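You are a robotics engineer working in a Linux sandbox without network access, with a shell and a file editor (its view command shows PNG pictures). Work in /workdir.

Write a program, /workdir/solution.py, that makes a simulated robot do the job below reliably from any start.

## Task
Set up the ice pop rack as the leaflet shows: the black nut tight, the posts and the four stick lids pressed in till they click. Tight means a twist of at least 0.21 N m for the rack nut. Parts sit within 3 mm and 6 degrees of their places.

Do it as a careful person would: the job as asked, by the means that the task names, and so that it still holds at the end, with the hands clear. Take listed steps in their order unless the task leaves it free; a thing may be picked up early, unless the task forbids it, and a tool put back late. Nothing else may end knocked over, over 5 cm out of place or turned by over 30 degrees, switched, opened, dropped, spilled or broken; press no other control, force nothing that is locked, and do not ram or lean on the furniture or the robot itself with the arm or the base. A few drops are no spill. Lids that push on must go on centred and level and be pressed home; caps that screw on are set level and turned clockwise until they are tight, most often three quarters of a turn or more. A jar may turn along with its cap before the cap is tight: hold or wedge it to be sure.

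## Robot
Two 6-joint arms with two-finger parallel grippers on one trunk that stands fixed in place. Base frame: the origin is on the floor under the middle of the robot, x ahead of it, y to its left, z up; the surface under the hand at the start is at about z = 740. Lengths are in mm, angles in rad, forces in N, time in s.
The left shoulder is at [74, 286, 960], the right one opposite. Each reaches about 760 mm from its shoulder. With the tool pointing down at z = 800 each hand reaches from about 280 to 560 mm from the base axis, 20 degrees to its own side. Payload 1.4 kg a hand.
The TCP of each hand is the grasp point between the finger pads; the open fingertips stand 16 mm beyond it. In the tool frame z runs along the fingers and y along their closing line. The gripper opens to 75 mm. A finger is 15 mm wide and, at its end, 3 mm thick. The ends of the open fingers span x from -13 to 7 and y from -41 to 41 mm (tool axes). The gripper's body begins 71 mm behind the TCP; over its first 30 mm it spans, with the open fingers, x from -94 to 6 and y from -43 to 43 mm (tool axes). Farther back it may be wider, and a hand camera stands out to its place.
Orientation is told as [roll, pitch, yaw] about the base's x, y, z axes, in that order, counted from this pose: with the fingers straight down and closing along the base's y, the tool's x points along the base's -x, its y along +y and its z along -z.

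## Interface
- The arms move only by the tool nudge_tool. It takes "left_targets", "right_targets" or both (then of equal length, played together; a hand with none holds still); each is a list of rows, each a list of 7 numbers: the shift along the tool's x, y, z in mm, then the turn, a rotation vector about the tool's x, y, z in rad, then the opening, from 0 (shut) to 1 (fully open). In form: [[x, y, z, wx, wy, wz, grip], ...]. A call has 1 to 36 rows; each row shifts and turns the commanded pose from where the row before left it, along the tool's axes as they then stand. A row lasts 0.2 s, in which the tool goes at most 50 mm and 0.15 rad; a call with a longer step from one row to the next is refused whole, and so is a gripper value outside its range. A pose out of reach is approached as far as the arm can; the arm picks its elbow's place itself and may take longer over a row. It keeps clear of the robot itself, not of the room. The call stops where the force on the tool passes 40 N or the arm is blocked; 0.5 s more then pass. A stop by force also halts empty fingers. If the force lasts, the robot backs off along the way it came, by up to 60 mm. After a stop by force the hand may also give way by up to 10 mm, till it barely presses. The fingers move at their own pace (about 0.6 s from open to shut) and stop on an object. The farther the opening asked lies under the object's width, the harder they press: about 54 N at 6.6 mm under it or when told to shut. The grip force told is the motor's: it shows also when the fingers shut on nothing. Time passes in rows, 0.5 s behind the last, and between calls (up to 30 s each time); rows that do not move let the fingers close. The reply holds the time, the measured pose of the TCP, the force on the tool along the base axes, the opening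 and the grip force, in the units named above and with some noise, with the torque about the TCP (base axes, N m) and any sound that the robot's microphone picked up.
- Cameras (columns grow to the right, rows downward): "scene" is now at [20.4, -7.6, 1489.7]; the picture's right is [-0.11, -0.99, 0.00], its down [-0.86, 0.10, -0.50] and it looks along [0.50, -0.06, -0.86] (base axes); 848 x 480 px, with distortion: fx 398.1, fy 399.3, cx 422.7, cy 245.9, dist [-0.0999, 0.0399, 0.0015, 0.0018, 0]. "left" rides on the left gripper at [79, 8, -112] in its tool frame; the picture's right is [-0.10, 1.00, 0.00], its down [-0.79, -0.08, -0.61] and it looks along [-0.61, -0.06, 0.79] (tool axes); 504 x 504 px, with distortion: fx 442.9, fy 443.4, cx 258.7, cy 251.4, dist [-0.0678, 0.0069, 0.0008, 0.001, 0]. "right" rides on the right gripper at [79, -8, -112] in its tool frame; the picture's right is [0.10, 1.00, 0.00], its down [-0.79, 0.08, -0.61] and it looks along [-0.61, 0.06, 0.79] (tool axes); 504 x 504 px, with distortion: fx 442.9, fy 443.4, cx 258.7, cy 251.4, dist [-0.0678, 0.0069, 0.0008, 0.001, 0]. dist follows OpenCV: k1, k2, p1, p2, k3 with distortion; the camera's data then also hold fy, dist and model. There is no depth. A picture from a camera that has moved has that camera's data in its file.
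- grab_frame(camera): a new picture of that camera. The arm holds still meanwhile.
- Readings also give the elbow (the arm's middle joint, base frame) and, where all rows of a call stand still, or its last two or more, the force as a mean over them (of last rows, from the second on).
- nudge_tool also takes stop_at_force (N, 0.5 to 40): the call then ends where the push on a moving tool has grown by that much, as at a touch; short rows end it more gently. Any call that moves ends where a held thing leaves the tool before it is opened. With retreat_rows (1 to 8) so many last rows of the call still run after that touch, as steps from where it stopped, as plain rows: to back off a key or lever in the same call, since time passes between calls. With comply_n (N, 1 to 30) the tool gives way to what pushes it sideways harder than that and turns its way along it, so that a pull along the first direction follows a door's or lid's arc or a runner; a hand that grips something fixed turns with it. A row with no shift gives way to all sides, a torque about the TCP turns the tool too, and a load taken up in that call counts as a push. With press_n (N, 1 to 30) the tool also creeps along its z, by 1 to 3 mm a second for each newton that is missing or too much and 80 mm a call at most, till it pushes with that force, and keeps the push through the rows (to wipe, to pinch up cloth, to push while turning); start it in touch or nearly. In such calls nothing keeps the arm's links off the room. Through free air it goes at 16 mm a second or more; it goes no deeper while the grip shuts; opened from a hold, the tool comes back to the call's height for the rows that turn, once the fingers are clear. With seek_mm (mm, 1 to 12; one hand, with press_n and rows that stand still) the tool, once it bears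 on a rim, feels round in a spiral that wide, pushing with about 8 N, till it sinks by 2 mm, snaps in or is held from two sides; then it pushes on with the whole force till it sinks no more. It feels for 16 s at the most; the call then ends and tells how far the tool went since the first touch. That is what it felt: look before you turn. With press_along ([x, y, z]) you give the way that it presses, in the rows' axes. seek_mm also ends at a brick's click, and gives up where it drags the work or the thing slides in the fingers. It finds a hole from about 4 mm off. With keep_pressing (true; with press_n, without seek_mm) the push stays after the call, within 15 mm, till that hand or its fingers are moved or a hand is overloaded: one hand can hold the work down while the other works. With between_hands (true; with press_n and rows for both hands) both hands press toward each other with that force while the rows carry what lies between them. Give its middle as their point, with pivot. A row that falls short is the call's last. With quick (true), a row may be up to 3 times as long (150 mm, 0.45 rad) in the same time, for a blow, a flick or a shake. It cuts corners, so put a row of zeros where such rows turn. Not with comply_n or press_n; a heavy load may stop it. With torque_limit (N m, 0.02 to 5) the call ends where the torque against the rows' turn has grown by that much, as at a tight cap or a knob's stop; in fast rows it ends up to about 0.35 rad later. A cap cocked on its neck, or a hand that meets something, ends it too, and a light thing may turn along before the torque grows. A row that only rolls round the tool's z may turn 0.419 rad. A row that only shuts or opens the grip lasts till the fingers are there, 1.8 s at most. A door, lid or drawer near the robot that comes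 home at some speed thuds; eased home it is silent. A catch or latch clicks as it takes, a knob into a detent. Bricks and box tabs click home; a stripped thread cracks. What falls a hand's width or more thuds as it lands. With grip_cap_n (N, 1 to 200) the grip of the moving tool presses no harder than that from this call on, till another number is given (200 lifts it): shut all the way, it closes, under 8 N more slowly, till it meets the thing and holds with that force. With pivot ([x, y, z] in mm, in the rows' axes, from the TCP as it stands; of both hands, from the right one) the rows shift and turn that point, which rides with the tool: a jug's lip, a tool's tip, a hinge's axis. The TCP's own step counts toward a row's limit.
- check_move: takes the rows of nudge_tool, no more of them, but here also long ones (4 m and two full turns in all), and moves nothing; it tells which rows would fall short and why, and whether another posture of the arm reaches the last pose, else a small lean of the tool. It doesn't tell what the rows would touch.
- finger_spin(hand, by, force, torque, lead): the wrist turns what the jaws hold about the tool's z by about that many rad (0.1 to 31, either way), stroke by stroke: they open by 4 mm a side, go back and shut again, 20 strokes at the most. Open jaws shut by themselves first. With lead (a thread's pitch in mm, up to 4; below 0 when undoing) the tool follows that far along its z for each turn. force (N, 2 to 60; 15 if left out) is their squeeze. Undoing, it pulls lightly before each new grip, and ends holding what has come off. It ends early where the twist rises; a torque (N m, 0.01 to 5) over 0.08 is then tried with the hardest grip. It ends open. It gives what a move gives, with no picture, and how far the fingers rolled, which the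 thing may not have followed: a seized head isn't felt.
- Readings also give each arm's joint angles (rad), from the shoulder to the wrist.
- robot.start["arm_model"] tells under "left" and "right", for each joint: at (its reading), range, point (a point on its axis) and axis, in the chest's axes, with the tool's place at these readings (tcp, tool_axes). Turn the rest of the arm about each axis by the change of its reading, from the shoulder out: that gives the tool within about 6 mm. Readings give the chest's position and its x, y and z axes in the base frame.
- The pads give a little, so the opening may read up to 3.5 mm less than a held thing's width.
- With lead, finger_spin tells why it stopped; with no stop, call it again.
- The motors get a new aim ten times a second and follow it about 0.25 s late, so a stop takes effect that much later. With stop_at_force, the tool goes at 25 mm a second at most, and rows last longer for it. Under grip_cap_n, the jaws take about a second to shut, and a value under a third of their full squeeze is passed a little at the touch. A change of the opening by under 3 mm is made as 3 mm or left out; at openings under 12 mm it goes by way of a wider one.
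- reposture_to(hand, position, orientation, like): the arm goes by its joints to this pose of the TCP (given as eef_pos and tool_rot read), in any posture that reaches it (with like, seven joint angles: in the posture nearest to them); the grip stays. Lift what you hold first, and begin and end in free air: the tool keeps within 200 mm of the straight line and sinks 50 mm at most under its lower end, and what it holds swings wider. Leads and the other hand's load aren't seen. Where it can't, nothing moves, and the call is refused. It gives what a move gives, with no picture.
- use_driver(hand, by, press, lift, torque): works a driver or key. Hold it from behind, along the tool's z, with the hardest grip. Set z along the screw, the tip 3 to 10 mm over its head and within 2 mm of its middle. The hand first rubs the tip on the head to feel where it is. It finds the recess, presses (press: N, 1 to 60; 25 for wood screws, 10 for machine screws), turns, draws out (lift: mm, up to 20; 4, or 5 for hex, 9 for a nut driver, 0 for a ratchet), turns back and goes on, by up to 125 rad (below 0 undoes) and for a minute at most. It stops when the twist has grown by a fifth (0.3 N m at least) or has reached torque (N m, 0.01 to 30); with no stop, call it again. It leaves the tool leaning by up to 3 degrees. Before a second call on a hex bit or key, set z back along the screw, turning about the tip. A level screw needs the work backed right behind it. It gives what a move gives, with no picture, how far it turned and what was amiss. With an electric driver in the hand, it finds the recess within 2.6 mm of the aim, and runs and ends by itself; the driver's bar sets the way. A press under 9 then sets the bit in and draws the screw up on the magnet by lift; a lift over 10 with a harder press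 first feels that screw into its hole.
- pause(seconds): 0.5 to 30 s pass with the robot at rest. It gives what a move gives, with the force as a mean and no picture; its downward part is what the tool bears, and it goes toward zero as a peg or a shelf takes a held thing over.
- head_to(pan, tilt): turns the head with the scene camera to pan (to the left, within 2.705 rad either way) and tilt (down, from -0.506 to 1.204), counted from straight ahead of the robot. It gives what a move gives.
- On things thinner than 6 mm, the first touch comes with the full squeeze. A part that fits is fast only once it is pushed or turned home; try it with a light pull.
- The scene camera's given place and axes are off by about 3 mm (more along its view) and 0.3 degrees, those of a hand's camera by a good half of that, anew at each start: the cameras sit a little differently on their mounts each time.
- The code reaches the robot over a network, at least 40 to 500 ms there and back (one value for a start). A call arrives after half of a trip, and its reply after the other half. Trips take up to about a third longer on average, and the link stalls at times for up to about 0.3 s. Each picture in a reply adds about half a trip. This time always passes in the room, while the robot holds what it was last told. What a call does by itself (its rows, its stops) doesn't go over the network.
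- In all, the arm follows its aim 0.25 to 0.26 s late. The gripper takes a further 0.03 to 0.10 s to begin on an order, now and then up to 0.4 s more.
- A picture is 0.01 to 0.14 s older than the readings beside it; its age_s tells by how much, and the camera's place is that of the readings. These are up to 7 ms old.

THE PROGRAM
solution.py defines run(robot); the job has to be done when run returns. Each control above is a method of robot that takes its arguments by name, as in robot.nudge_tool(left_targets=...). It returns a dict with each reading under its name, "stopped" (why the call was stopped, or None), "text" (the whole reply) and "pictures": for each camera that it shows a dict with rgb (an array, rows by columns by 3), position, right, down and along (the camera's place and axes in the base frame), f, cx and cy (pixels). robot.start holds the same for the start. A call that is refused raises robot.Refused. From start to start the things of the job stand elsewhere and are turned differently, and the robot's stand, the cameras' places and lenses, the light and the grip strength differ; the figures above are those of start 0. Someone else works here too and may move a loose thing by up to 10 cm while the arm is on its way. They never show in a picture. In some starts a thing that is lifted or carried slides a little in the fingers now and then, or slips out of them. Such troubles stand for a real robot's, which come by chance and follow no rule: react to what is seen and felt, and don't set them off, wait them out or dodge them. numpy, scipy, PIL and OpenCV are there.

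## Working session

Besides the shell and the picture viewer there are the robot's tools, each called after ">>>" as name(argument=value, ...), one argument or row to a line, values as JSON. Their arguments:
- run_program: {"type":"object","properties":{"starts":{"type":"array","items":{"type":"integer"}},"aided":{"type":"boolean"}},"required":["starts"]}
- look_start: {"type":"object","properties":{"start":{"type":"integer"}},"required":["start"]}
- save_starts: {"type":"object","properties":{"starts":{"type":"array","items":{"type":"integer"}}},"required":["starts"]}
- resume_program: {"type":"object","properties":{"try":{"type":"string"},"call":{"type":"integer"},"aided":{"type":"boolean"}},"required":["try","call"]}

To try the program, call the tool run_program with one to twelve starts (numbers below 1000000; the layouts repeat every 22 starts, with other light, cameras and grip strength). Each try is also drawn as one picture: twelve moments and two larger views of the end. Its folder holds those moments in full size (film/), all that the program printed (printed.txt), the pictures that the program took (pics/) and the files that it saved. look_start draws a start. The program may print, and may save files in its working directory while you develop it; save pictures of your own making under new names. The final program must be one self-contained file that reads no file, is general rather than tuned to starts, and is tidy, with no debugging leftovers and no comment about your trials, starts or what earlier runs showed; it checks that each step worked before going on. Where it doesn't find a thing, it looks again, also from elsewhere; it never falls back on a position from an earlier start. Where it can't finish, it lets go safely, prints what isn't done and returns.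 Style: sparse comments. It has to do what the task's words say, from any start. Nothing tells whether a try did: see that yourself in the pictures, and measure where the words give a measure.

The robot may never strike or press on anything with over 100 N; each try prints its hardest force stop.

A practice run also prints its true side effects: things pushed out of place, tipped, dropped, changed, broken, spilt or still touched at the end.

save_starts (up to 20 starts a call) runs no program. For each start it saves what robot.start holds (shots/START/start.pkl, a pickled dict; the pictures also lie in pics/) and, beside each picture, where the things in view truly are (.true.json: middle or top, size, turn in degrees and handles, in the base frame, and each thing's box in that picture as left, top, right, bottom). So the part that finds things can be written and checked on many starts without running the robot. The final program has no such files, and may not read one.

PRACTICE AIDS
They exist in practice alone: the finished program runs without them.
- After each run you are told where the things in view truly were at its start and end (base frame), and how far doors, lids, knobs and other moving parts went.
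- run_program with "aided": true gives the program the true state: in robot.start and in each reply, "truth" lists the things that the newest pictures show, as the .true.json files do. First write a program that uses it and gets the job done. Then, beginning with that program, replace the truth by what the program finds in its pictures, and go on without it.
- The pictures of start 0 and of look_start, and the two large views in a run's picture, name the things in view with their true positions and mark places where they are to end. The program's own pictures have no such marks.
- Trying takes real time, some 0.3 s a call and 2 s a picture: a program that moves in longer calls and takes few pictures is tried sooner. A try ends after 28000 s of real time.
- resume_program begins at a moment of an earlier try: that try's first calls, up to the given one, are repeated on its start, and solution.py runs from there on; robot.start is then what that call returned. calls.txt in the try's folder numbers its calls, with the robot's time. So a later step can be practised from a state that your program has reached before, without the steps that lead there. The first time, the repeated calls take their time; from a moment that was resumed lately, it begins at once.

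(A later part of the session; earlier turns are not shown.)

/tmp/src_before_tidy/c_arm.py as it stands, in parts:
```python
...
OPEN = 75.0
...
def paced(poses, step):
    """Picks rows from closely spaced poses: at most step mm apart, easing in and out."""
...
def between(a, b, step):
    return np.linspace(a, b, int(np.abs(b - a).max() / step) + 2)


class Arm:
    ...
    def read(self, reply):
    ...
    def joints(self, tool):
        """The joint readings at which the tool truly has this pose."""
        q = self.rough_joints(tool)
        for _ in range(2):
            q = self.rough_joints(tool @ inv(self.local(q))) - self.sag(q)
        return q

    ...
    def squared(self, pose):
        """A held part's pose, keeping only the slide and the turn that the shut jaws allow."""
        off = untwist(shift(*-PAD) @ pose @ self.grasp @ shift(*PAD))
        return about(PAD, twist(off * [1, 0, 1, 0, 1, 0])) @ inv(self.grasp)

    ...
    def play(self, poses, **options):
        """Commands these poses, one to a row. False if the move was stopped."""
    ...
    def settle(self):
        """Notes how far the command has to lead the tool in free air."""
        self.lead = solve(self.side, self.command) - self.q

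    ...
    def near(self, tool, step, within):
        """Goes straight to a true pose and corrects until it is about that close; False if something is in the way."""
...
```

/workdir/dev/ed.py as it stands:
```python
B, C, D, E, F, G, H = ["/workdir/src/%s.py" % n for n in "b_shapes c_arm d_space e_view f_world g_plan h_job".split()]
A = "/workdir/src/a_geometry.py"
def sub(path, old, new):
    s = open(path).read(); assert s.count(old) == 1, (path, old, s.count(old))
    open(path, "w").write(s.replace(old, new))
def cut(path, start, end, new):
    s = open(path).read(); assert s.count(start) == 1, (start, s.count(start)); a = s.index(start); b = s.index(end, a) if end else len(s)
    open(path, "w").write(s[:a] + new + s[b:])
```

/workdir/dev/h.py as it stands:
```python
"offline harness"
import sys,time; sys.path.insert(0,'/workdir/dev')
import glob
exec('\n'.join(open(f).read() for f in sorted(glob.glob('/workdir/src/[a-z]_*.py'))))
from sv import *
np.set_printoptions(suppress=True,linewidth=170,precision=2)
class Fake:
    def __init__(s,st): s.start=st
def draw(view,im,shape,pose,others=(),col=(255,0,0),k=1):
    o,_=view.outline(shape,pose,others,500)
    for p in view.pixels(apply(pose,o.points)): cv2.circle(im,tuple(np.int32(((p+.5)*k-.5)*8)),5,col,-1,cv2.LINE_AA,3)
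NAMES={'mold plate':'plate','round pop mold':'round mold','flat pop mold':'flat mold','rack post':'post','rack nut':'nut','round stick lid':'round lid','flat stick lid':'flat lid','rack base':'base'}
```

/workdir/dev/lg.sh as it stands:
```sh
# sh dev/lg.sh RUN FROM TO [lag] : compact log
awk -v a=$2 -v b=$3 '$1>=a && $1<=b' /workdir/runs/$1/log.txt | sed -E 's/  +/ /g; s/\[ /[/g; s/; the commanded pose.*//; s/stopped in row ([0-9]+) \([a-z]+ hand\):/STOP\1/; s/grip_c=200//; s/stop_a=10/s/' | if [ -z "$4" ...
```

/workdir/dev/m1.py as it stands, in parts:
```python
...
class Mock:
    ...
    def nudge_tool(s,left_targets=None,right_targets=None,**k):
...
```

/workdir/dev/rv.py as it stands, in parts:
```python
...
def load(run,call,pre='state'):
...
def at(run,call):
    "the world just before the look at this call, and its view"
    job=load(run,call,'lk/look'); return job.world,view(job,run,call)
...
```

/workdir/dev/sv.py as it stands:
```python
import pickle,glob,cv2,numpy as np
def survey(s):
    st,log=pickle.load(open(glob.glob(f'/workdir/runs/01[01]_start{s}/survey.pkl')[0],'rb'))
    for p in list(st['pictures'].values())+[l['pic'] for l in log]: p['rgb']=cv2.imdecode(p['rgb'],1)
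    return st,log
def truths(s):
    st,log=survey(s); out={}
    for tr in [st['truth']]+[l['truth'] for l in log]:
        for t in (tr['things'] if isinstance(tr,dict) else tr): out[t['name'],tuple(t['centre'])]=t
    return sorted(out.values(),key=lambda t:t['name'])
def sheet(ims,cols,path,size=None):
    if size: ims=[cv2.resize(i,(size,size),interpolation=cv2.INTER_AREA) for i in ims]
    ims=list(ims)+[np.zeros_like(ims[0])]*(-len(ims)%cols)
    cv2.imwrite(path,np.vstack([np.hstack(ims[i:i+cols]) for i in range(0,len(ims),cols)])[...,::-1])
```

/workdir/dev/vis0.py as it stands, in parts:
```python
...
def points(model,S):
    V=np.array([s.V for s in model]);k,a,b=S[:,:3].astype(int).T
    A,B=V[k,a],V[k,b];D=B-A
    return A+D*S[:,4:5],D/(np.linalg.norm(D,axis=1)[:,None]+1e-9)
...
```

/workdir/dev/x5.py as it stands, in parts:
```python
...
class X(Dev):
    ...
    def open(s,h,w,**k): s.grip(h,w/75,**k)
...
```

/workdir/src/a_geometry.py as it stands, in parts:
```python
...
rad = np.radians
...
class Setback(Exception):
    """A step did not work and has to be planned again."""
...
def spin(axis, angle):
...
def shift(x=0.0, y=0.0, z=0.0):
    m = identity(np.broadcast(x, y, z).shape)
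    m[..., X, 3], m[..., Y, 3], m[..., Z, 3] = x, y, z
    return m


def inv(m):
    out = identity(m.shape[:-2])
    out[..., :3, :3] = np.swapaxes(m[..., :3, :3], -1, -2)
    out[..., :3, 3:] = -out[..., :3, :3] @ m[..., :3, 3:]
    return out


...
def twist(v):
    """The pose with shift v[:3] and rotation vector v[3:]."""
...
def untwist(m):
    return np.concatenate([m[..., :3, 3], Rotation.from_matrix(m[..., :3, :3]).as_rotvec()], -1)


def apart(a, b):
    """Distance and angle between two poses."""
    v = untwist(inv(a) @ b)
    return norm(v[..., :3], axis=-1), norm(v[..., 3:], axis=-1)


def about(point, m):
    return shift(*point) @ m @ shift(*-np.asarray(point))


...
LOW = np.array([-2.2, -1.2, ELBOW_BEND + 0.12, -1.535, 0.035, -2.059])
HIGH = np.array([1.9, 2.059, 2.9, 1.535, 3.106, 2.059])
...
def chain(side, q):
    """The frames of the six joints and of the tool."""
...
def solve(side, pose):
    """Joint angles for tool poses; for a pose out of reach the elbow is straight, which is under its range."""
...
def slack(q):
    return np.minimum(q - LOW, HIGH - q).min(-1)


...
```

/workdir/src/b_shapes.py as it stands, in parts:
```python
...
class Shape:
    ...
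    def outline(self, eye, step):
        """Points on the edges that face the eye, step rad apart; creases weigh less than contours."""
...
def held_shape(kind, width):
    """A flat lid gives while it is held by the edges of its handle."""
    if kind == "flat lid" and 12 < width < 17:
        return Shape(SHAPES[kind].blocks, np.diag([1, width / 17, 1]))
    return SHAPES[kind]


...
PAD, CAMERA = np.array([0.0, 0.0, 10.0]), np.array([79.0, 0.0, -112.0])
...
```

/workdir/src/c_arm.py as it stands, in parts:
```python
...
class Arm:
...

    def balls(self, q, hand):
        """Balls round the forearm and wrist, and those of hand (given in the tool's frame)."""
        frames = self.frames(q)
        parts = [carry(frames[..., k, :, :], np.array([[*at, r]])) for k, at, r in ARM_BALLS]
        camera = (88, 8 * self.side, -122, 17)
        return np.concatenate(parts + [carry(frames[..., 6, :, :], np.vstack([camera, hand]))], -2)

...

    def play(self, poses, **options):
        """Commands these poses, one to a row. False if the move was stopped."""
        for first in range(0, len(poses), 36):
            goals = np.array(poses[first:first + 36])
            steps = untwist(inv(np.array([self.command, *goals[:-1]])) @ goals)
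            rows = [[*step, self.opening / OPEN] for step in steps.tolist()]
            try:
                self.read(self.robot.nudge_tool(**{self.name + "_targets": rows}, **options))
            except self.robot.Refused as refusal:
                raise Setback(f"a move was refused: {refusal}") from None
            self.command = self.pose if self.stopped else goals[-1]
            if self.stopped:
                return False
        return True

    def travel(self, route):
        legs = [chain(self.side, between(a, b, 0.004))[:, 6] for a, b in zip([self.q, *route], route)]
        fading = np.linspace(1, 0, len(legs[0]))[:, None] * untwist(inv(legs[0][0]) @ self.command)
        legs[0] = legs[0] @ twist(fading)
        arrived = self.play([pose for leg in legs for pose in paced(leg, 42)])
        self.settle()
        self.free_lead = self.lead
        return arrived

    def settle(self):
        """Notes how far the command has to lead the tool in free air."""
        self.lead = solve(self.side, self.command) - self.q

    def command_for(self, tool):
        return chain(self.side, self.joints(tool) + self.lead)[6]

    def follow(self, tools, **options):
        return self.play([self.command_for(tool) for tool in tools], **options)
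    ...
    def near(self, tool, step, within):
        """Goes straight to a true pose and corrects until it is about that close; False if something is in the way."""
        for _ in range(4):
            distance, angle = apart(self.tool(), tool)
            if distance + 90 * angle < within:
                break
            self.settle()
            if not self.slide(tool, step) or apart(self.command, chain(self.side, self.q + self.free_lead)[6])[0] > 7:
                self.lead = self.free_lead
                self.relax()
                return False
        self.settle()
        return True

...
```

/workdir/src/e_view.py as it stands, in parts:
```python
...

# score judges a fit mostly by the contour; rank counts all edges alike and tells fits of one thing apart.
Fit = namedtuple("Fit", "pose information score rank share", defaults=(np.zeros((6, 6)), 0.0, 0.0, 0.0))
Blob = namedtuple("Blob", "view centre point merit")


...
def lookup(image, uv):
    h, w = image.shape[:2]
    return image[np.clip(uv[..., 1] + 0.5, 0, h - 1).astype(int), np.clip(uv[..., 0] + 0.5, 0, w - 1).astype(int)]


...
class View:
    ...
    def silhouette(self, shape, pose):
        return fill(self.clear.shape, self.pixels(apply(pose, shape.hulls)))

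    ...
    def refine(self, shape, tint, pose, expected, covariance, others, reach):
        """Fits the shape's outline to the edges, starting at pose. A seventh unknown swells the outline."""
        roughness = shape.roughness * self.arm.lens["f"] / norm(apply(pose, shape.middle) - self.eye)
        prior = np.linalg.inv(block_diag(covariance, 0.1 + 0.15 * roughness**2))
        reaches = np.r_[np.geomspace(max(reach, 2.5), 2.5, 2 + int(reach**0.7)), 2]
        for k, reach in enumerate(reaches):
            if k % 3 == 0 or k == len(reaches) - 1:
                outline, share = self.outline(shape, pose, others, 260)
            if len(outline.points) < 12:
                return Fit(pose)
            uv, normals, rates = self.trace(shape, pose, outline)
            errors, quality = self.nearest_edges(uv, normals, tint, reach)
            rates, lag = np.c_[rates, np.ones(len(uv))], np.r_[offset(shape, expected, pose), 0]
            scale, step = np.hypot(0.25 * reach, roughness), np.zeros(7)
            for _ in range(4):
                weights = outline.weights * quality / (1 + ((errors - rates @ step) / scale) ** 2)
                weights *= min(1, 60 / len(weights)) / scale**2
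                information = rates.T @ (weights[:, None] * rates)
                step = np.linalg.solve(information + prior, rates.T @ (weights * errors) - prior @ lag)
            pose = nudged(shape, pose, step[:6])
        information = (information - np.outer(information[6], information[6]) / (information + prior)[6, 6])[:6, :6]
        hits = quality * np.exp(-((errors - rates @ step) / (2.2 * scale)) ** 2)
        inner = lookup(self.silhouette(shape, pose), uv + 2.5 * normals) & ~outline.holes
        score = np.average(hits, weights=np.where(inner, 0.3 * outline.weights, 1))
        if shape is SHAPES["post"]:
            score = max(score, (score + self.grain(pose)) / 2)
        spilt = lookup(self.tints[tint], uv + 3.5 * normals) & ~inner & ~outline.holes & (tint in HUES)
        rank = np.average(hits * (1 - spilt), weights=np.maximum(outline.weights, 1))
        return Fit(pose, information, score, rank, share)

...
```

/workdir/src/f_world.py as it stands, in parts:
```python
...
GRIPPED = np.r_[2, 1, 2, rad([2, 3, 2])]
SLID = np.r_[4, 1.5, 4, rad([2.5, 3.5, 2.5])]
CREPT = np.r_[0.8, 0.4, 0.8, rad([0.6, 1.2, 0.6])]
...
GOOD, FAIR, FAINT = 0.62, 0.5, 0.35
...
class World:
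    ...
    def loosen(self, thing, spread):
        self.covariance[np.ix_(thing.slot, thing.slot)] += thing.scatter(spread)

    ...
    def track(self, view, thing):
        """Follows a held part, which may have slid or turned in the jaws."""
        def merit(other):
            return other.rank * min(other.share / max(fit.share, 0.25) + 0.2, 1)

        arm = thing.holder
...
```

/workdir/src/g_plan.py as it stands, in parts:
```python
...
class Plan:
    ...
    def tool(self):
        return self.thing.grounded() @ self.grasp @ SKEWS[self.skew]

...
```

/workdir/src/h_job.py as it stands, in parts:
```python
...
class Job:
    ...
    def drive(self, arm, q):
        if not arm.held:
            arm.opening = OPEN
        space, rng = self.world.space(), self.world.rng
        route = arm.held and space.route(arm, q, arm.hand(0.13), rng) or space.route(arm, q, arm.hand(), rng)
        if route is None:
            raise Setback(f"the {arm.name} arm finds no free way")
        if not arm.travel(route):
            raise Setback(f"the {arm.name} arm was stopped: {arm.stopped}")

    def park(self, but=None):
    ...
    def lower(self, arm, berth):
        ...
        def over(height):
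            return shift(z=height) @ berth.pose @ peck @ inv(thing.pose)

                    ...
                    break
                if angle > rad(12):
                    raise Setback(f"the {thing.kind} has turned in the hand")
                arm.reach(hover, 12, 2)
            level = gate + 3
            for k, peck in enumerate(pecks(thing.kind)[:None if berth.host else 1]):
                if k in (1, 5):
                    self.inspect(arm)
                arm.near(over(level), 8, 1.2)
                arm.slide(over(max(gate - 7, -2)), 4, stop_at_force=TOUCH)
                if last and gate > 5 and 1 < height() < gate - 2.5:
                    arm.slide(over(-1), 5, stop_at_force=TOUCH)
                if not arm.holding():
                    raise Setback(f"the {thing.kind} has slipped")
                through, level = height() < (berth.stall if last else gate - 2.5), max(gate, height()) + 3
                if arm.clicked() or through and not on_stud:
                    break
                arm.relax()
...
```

```bash
cd /workdir/dev; cat > /tmp/e1.py <<'EOF'
from ed import *
sub(E, '''# score judges a fit mostly by the contour; rank counts all edges alike and tells fits of one thing apart.
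Fit = namedtuple("Fit", "pose information score rank share", defaults=(np.zeros((6, 6)), 0.0, 0.0, 0.0))
''', '''# score judges a fit mostly by the contour; rank counts all edges alike and tells fits of one thing apart.
# share is the part of the outline that is in view, and length the number of its points.
Fit = namedtuple("Fit", "pose information score rank share length", defaults=(np.zeros((6, 6)), 0.0, 0.0, 0.0, 0))
''')
sub(E, "return Fit(pose, information, score, rank, share)", "return Fit(pose, information, score, rank, share, len(uv))")
EOF
PYTHONPATH=. python /tmp/e1.py
cat > k1.py <<'EOF'
"collect the candidates of track() at all recorded held looks"
from rv import *
out=[]
for run in sys.argv[2:]:
    for f in sorted(glob.glob(f'/workdir/runs/{run}/lk/*.pkl')):
        st=pickle.load(open(f,'rb')); call=int(f[-8:-4])
        if not any(t[3] for t in st['things']): continue
        w,v=at(run,call); arm=v.arm; thing=arm.held
        if not thing: continue
        thing.shape = held_shape(thing.kind, round(arm.width * 5) / 5)
        w.loosen(thing, CREPT)
        fit, taken = w.fit(v, thing), w.fit(v, thing, GRIPPED, arm.tool() @ arm.taken)
        starts = arm.tool() @ about(PAD, spin(Y, np.linspace(-0.4, 0.4, 5))) @ arm.squared(thing.pose)
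        wides=[w.fit(v, thing, SLID, pose) for pose in starts]
        again=[w.fit(v, thing, GRIPPED, x.pose) for x in wides]
        out.append((run,call,thing.kind,arm.tool(),arm.taken,thing.pose,[tuple(x) for x in [fit,taken]+wides+again]))
pickle.dump(out,open(sys.argv[1],'wb'))
EOF
export OMP_NUM_THREADS=1 OPENBLAS_NUM_THREADS=1
time (python k1.py k_a.pkl 021_start29 021_start31 021_start36 021_start38 021_start40 > o0.txt 2>&1 & python k1.py k_b.pkl 021_start44 021_start45 021_start46 021_start49 021_start57 > o1.txt 2>&1; wait); cat o0.txt o1.txt; ls ../runs/019_start22 | head -5
```

```text
calls.txt
film
film.png
lk
log.txt
real	2m51.136s
user	5m35.403s
sys	0m1.357s
```

```bash
cd /workdir/dev; export OMP_NUM_THREADS=1 OPENBLAS_NUM_THREADS=1
(python k1.py k_c.pkl 019_start22 019_start23 019_start24 019_start25 019_start26 > o0.txt 2>&1 & python k1.py k_d.pkl 019_start27 019_start33 019_start34 019_start39 > o1.txt 2>&1; wait); cat o0.txt o1.txt
cat > k2.py <<'EOF'
from h import *
import pickle
np.set_printoptions(precision=1,suppress=True)
D=sum((pickle.load(open(f,'rb')) for f in sorted(glob.glob('k_?.pkl'))),[])
def decide(fits,merit):
    fit,taken=fits[:2]; k=max(range(5),key=lambda k:merit(fits[2+k])); wide=max(fits[2+k],fits[7+k],key=merit)
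    other, margin = max((taken, 0.015), (wide, 0.06), key=lambda item: merit(item[0]) - item[1])
    if merit(other) - margin > merit(fit) and other.score > FAIR and other.share > 0.25: return other
    return fit
def old(fits): return lambda o:o.rank*min(o.share/max(fits[0].share,.25)+.2,1)
def new(fits): return lambda o:old(fits)(o)*min(o.length/max(fits[0].length,fits[1].length,1)+.25,1)
def d(tool,taken,f):
    v=untwist(shift(*-PAD)@inv(tool)@f.pose@inv(taken)@shift(*PAD)); return '%s%s r%.2f s%.2f sh%.2f n%d'%(v[:3],np.degrees(v[3:]),f.rank,f.score,f.share,f.length)
if __name__=='__main__':
  print(len(D))
  for run,call,kind,tool,taken,pose,fits in D:
    fits=[Fit(*f) for f in fits]; a,b=decide(fits,old(fits)),decide(fits,new(fits))
    dist,ang=apart(a.pose,b.pose)
    if dist>1.5 or ang>rad(2): print(run,call,kind,'\n    old',d(tool,taken,a),'\n    new',d(tool,taken,b))
EOF
python k2.py
```

```text
841
021_start49 168 plate 
    old [ 0.9  0.3 15.6][-2.1 18.  -1.8] r0.84 s0.87 sh0.45 n69 
    new [-0.7 -0.   0.6][-0.5  0.4 -0.4] r0.62 s0.69 sh0.40 n137
021_start49 240 plate 
    old [ 5.4 -0.2 11.5][-0.  17.3 -1.4] r0.93 s0.93 sh0.45 n69 
    new [1.5 1.  2.2][-0.2  0.9 -1.3] r0.70 s0.77 sh0.42 n144
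021_start49 245 plate 
    old [ 6.1  0.  12.6][-0.8 19.5 -2.1] r0.91 s0.93 sh0.44 n68 
    new [1.2 1.6 2.6][ 0.2  0.6 -1.2] r0.71 s0.76 sh0.42 n142
021_start49 248 plate 
    old [ 5.   0.2 13.9][-1.2 18.6 -2.4] r0.88 s0.89 sh0.47 n72 
    new [ 0.3 -0.1 22.8][-0.7 18.8 -2. ] r0.86 s0.87 sh0.48 n151
```

```bash
cd /workdir/dev; cat > /tmp/e1.py <<'EOF'
from ed import *
sub(E, '''# share is the part of the outline that is in view, and length the number of its points.
Fit = namedtuple("Fit", "pose information score rank share length",''', '''# share is the part of the outline that is in view, and area the pixels within it.
Fit = namedtuple("Fit", "pose information score rank share area",''')
sub(E, "return Fit(pose, information, score, rank, share, len(uv))", "return Fit(pose, information, score, rank, share, (silhouette & self.clear).sum())")
sub(E, '''        inner = lookup(self.silhouette(shape, pose), uv + 2.5 * normals) & ~outline.holes
''', '''        silhouette = self.silhouette(shape, pose)
        inner = lookup(silhouette, uv + 2.5 * normals) & ~outline.holes
''')
EOF
PYTHONPATH=. python /tmp/e1.py
export OMP_NUM_THREADS=1 OPENBLAS_NUM_THREADS=1
(python k1.py k_a.pkl 021_start29 021_start31 021_start36 021_start38 021_start40 019_start22 019_start23 019_start24 019_start25 019_start26 > o0.txt 2>&1 & python k1.py k_b.pkl 021_start44 021_start45 021_start46 021_start49 021_start57 019_start27 019_start33 019_start34 019_start39 > o1.txt 2>&1; wait); cat o0.txt o1.txt; rm k_c.pkl k_d.pkl; sed -i 's/\.length/.area/g' k2.py; python k2.py
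```

```text
841
021_start49 168 plate 
    old [ 0.9  0.3 15.6][-2.1 18.  -1.8] r0.84 s0.87 sh0.45 n8139 
    new [-0.7 -0.   0.6][-0.5  0.4 -0.4] r0.62 s0.69 sh0.40 n21773
021_start49 171 plate 
    old [-0.   0.6 17.1][-2.5 17.8 -2.1] r0.81 s0.82 sh0.46 n8000 
    new [-0.4  0.6  0.3][0.5 0.1 0.2] r0.75 s0.81 sh0.39 n22495
021_start49 173 plate 
    old [-2.5  0.5 21.7][-1.9 17.9 -1.6] r0.87 s0.88 sh0.47 n7264 
    new [ 7.9  0.5 24. ][-1.1 38.1 -1.3] r0.87 s0.86 sh0.47 n26291
021_start49 184 plate 
    old [-2.1  0.5 21.2][-1.9 17.8 -1.6] r0.71 s0.72 sh0.47 n7323 
    new [-0.2  0.6 -0. ][ 0.4 -0.1  0. ] r0.72 s0.75 sh0.39 n22660
021_start49 240 plate 
    old [ 5.4 -0.2 11.5][-0.  17.3 -1.4] r0.93 s0.93 sh0.45 n9078 
    new [1.5 1.  2.2][-0.2  0.9 -1.3] r0.70 s0.77 sh0.42 n23099
021_start49 245 plate 
    old [ 6.1  0.  12.6][-0.8 19.5 -2.1] r0.91 s0.93 sh0.44 n9244 
    new [1.2 1.6 2.6][ 0.2  0.6 -1.2] r0.71 s0.76 sh0.42 n23418
021_start49 248 plate 
    old [ 5.   0.2 13.9][-1.2 18.6 -2.4] r0.88 s0.89 sh0.47 n8822 
    new [1.4 1.7 2.3][ 0.2  0.6 -1.2] r0.76 s0.82 sh0.42 n23485
```

```bash
cd /workdir/dev; cat > /tmp/e1.py <<'EOF'
from ed import *
sub(F, '''            return other.rank * min(other.share / max(fit.share, 0.25) + 0.2, 1)
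''', '''            shown = min(other.share / max(fit.share, 0.25) + 0.2, 1)
            return other.rank * shown * min(other.area / max(fit.area, taken.area, 1) + 0.25, 1)
''')
cut(C, '    def play(self, poses', '    def settle(self)', '''    def play(self, poses, **options):
        """Commands these poses, one to a row, within the joints' ranges. False if the move was stopped."""
        poses = chain(self.side, np.clip(solve(self.side, np.array(poses)), LOW + 0.005, HIGH - 0.005))[:, 6]
        for first in range(0, len(poses), 36):
            goals = poses[first:first + 36]
            steps = untwist(inv(np.array([self.command, *goals[:-1]])) @ goals)
            rows = [[*step, self.opening / OPEN] for step in steps.tolist()]
            try:
                reply = self.robot.nudge_tool(**{self.name + "_targets": rows}, **options)
            except self.robot.Refused as refusal:
                raise Setback(f"a move was refused: {refusal}") from None
            self.read(reply)
            self.command = self.pose if self.stopped or "out of reach" in reply["text"] else goals[-1]
            if self.stopped:
                return False
        return True

    def travel(self, route):
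        """Goes through free air by way of these postures."""
        legs = [chain(self.side, between(a, b, 0.004))[:, 6] for a, b in zip([self.q, *route], route)]
        fading = np.linspace(1, 0, len(legs[0]))[:, None] * untwist(inv(legs[0][0]) @ self.command)
        goal, legs[0] = legs[-1][-1], legs[0] @ twist(fading)
        self.play([pose for leg in legs for pose in paced(leg, 42)])
        miss = apart(self.pose, goal)[0]
        if miss > 14:
            self.command = self.pose
        self.settle()
        self.free_lead = self.lead
        if self.stopped or miss > 30:
            raise Setback(f"the {self.name} arm does not get through")

''')
sub(C, '''        """Goes straight to a true pose and corrects until it is about that close; False if something is in the way."""
''', '''        """Goes straight to a true pose and corrects until it is about that close; False if it cannot."""
        if not self.reaches(tool):
            return False
''')
sub(C, '''    def balls(self, q, hand):
''', '''    def reaches(self, tool):
        return slack(self.joints(tool)) > 0

    def balls(self, q, hand):
''')
sub(H, '''        if not arm.travel(route):
            raise Setback(f"the {arm.name} arm was stopped: {arm.stopped}")
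''', '''        arm.travel(route)
''')
sub(H, '''                arm.near(over(level), 8, 1.2)
''', '''                if not arm.reaches(over(level)):
                    continue
                arm.near(over(level), 8, 1.2)
''')
EOF
PYTHONPATH=. python /tmp/e1.py; cd ..;  W=200 sh dev/lg.sh 021_start29 84 97 lag;  W=200 sh dev/lg.sh 021_start36 586 598 lag; W=200 sh dev/lg.sh 019_start22 334 343 lag
```

```text
 84 196.9 look 0.8s plate 0.58 d0.7; mold board 0.65 d0.7; flat mold 0.80 d0.8; flat mold 0.84 d0.8; post 0.59 d0.7; post 0.53 d0.7;
 84 196.9 J.put post[394.2 372.5 816.5] l0 left w18 pitch30 skew0 cost3.1 base[409.6 -188.6 752.5] l0 True
 85 203.2 - l 22 at [404.4 -182.6 850.9] lag [2. -0.2 -3. ] [0.4 -0.2 0.2] F [-2.6 3.6 -1.1] Tz -0.03 w 16.8 held [407.3 -188.9 780. ] 
 85 203.2 J.lower left base[409.6 -188.6 752.5] l0
 86 203.2 look 0.8s base 0.92 d1.3; lid board 0.92 d2.0; flat lid 0.86 d2.8; round lid 0.81 d1.2; post 0.58 d0.4;
 87 205.7 - l 4 at [405.3 -181.2 834.6] lag [1.9 -1.1 -3.8] [0.2 -0.1 0.2] F [-1.1 1.8 -0.4] Tz 0.01 w 16.8 held [408.4 -186.8 763.2] 
 88 206.6 - l 1 at [406.5 -182.8 833.6] lag [1.9 -1. -2.1] [0.1 -0.2 -0. ] F [0.6 -0.6 -0.4] Tz -0.03 w 16.8 held [409.6 -188.7 762.3] 
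 89 207.4 - l 1 at [407. -182.2 834. ] lag [1.5 -1.5 -0.8] [0.2 -0.2 -0.2] F [0.3 -0.6 -1.6] Tz 0.02 w 16.8 held [410.1 -188.3 762.7] 
 90 208.3 - l 1 at [406.5 -183.6 839.4] lag [1.5 -0.7 -4.9] [0.2 -0.1 -0.1] F [-1.8 3.2 -0.7] Tz -0.01 w 16.8 held [409.7 -189.5 768.1] 
 91 210.2 - l 6 at [407.1 -183.4 822.4] lag [1. -0.1 -1.9] [0.1 -0.1 0. ] F [1.2 -1.2 0.9] Tz 0.00 w 16.8 held [410.2 -189.2 751.1] s 
 91 210.2 J.press left
 92 211.6 - l 4 at [406.4 -183. 821.3] lag [-1.7 6.4 -9.3] [2. 1. 0.2] F [1.6 -2.9 3.8] Tz 0.01 w 16.8 held [409.8 -188.8 750. ] 
 93 213.1 - l 4 at [406.4 -182.4 819.7] lag [-4.2 10.2 -14.9] [3. 1.4 0.2] F [-2.1 2.2 4.8] Tz 0.06 w 16.8 held [409.6 -187.7 748.3] 
 94 214.9 - l 6 at [404.9 -181.4 817.6] lag [-11.9 22.2 -23.3] [6.1 3.6 0.3] F [0.2 -0.9 13.2] Tz 0.02 w 16.8 held [407.8 -186.4 746.2] 
 95 216.4 - l 4 at [405.1 -180.1 815.1] lag [-17.4 28.8 -28.4] [7.7 4.5 0. ] F [-1.5 2.1 14.4] Tz 0.06 w 16.8 held [407.7 -184.7 743.7] heard: snap 
 96 218.7 - l 8 at [406.9 -183.4 819.9] lag [-0.3 2.6 -9.8] [1. 0.1 -0.2] F [-0.7 -0.6 5.6] Tz 0.02 w 16.8 held [409.6 -188.9 748.5] 
 97 219.9 - l 3 at [406.4 -183.9 820.3] lag [1.9 -0.1 -5.3] [0.2 -0.1 0.1] F [-1.8 2.4 0.6] Tz -0.02 w 16.8 held [409.1 -189.4 748.9] 
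586 1040.3 - r 1 at [404.6 -445.6 857.9] lag [0.7 2.2 2.1] [0.3 -1.6 1.1] F [-1.3 1.6 0.2] Tz -0.03 w 21.8 
587 1042.2 - r 6 at [406.4 -448.4 838.6] lag [1.3 1.9 2.8] [0.2 -1.5 1.1] F [0.8 -0.8 -0.5] Tz -0.01 w 21.8 s 
588 1043.1 - r 1 at [406.3 -448. 838.2] lag [1.4 1.5 3.3] [0.1 -1.6 1.1] F [0.1 -0.8 -0.3] Tz 0.00 w 7.2  
589 1045.3 - r 8 at [407.9 -447.4 903.7] lag [-0.8 1.6 3.3] [0.3 -1.5 1. ] F [0.2 -0.3 -0.9] Tz 0.01 w 7.2 held [409.5 -449.8 869.7] 
590 1045.3 tracked [-5.1 -0.1 -1.4] [-0.1 -1.4 -0.3]
590 1045.3 look 0.4s flat lid 0.96 d5.8;
590 1045.3 J.put flat lid[412.8 -454. 872.6] l1 right w8 pitch10 skew0 cost0.0 base[354.8 1.5 840.1] l0 True
591 1050.0 - r 18 at [358.6 1.8 941.1] lag [-11.6 0.4 2.4] [-0.1 -1.5 1.2] F [0.8 0.2 0.8] Tz -0.01 w 7.2 held [365.2 1.6 909.1] 
591 1050.0 J.lower right base[354.8 1.5 840.1] l0
592 1050.0 look 0.6s base 0.71 d1.4; mold board 0.78 d0.8; flat lid 0.94 d0.1;
593 1051.8 - r 3 at [347.2 0.2 939.7] lag [-11.1 1.3 3.4] [0.4 -1.8 1.2] F [1.2 0.6 1.4] Tz -0.03 w 7.2 held [354.6 -0.1 907.7] 
594 1052.5 - r 1 at [348.1 2.9 940.9] lag [-11.4 0.6 3.5] [0.2 -1.6 1.1] F [1.1 1.4 0.9] Tz -0.04 w 7.2 held [355.8 2.9 909. ] 
595 1052.5 look 0.5s base 0.71 d0.5; mold board 0.76 d1.0; flat lid 0.93 d0.2;
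596 1054.3 - r 3 at [347. 1.6 929.9] lag [-10.8 0.8 3.6] [0.4 -1.8 1.1] F [-0.6 -0.6 -0.5] Tz 0.01 w 7.2 held [354.8 1.5 897.8] 
597 1055.0 - r 1 at [347.5 2.1 930.3] lag [-10.6 0.9 3.5] [0.3 -1.8 1. ] F [0.4 -0.9 -0.7] Tz -0.02 w 7.2 held [355.3 2.1 898.3] 
598 1056.6 - r 5 at [347.3 1.6 920.6] lag [-10.3 1.4 3.1] [0.4 -1.8 1. ] F [0.6 0.9 1.3] Tz 0.02 w 7.2 held [355.1 1.5 888.6] s 
334 758.1 - l 1 at [415.5 12.4 873.6] lag [-1.7 -0.8 0.6] [-0.7 -0.6 -1.2] F [-0.6 -0.6 -0.9] Tz -0.03 w 55.1 held [417.3 2.1 786.7]  
335 760.2 - l 6 at [411.3 67.8 896.2] lag [-1.4 -0. -1.1] [-0.6 -0.4 -1.2] F [1. 0.1 -0.4] Tz 0.03 w 55.1 
335 760.2 J.check left flat mold[417.4 0.5 801.1] l0 -103.0
336 760.2 look 0.3s base 0.61 d2.6; flat mold 0.83 d5.7; flat lid 0.79 d2.3;
336 760.2 J.scan (134, 3) 2
337 765.7 - l 17 at [309. 117.5 980.3] lag [-0.4 2.1 -2.9] [-0.5 -0.8 -1.2] F [0.3 -0.7 -1. ] Tz 0.03 w 75.0 
338 765.7 look 0.3s base 0.62 d2.4; mold board 0.83 d2.6; flat mold 0.71 d3.5;
339 769.9 - l 12 at [207.6 463.5 983.4] lag [7.2 4.9 -7. ] [-0.6 -0.4 -1.4] F [-1.1 -1.2 -0.1] Tz 0.01 w 75.0 
340 773.4 - r 13 at [375.1 -120.4 910.3] lag [4.3 -6. 0.1] [0.2 0.1 -0.7] F [-1.8 1.2 -0.8] Tz 0.03 w 75.0 
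341 773.4 look 0.3s base 0.76 d1.6; flat mold 0.76 d1.1;
341 773.4 STATE [('flat mold', -103.0)] cpu 66
341 773.4 J.install round lid
341 773.4 J.scan (39, 3) 2
342 777.4 - r 10 at [551.4 -286.3 910.6] lag [3.2 -9.6 -1.8] [-0.2 -0.2 -0.7] F [-1.9 0.5 0. ] Tz -0.02 w 75.0 
343 777.4 look 0.1s
```

```bash
cd /workdir/dev; cat > /tmp/e1.py <<'EOF'
from ed import *
sub(C, "if miss > 14:", "if miss > (14 if self.held else 8):")
EOF
PYTHONPATH=. python /tmp/e1.py; cd ..; W=200 sh dev/lg.sh 021_start49 822 850 | grep -v " - [lr] "; python - <<'EOF'
import cv2,numpy as np
ims=[cv2.imread(f'/workdir/runs/{r}/ov/{c:04d}.jpg') for r,c in (('021_start49',827),('021_start29',708),('021_start36',507),('021_start36',394),('021_start57',293),('021_start36',85))]
cv2.imwrite('/tmp/m.png',np.vstack([np.hstack(ims[:3]),np.hstack(ims[3:])]))
EOF
```

```text
827 1610.5 tracked [2.1 0.1 3.6] [1.1 -0.3 0.2]
827 1610.5 W.lose lid board[506.9 -348.7 773. ] l0
827 1610.5 look 1.1s base 0.62 d0.6; flat lid 0.93 d4.3; BAD lid board 0.31/0.56
827 1610.5 J.put flat lid[350. -144.7 786. ] l115 right w10 pitch80 skew0 cost12.1 table[479.7 -517.8 758.4] l107 False
828 1616.5 J.lower right table[479.7 -517.8 758.4] l107
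829 1616.5 look 0.6s flat lid 0.94 d0.3;
837 1628.3 !! SETBACK the flat lid cannot be brought to its place
837 1628.3 J.install flat lid
837 1628.3 J.scan (39, 3) 2
839 1633.4 look 0.1s
841 1637.6 look 0.2s
841 1637.6 J.pick flat lid[479.6 -517.9 758.4] l107 right w18 pitch80 skew0 cost5.6
843 1644.3 look 0.1s flat lid 0.93 d2.5;
```

View /tmp/m.png

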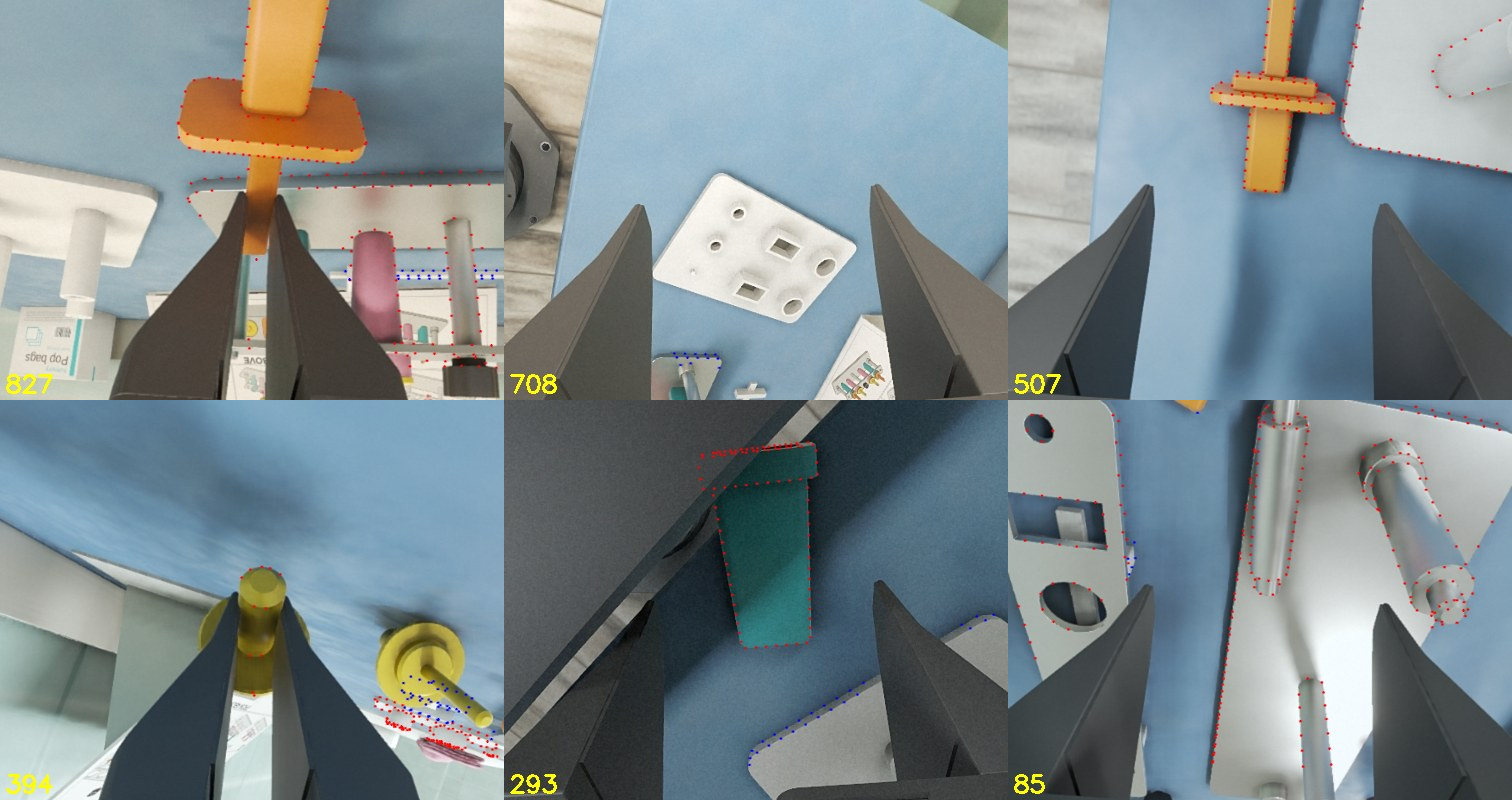

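```bash
cd /workdir; wc -l src/*.py; awk 'length>120' src/*.py
```

```text
   174 src/a_geometry.py
   256 src/b_shapes.py
   241 src/c_arm.py
   110 src/d_space.py
   324 src/e_view.py
   540 src/f_world.py
   261 src/g_plan.py
   489 src/h_job.py
  2395 total
```

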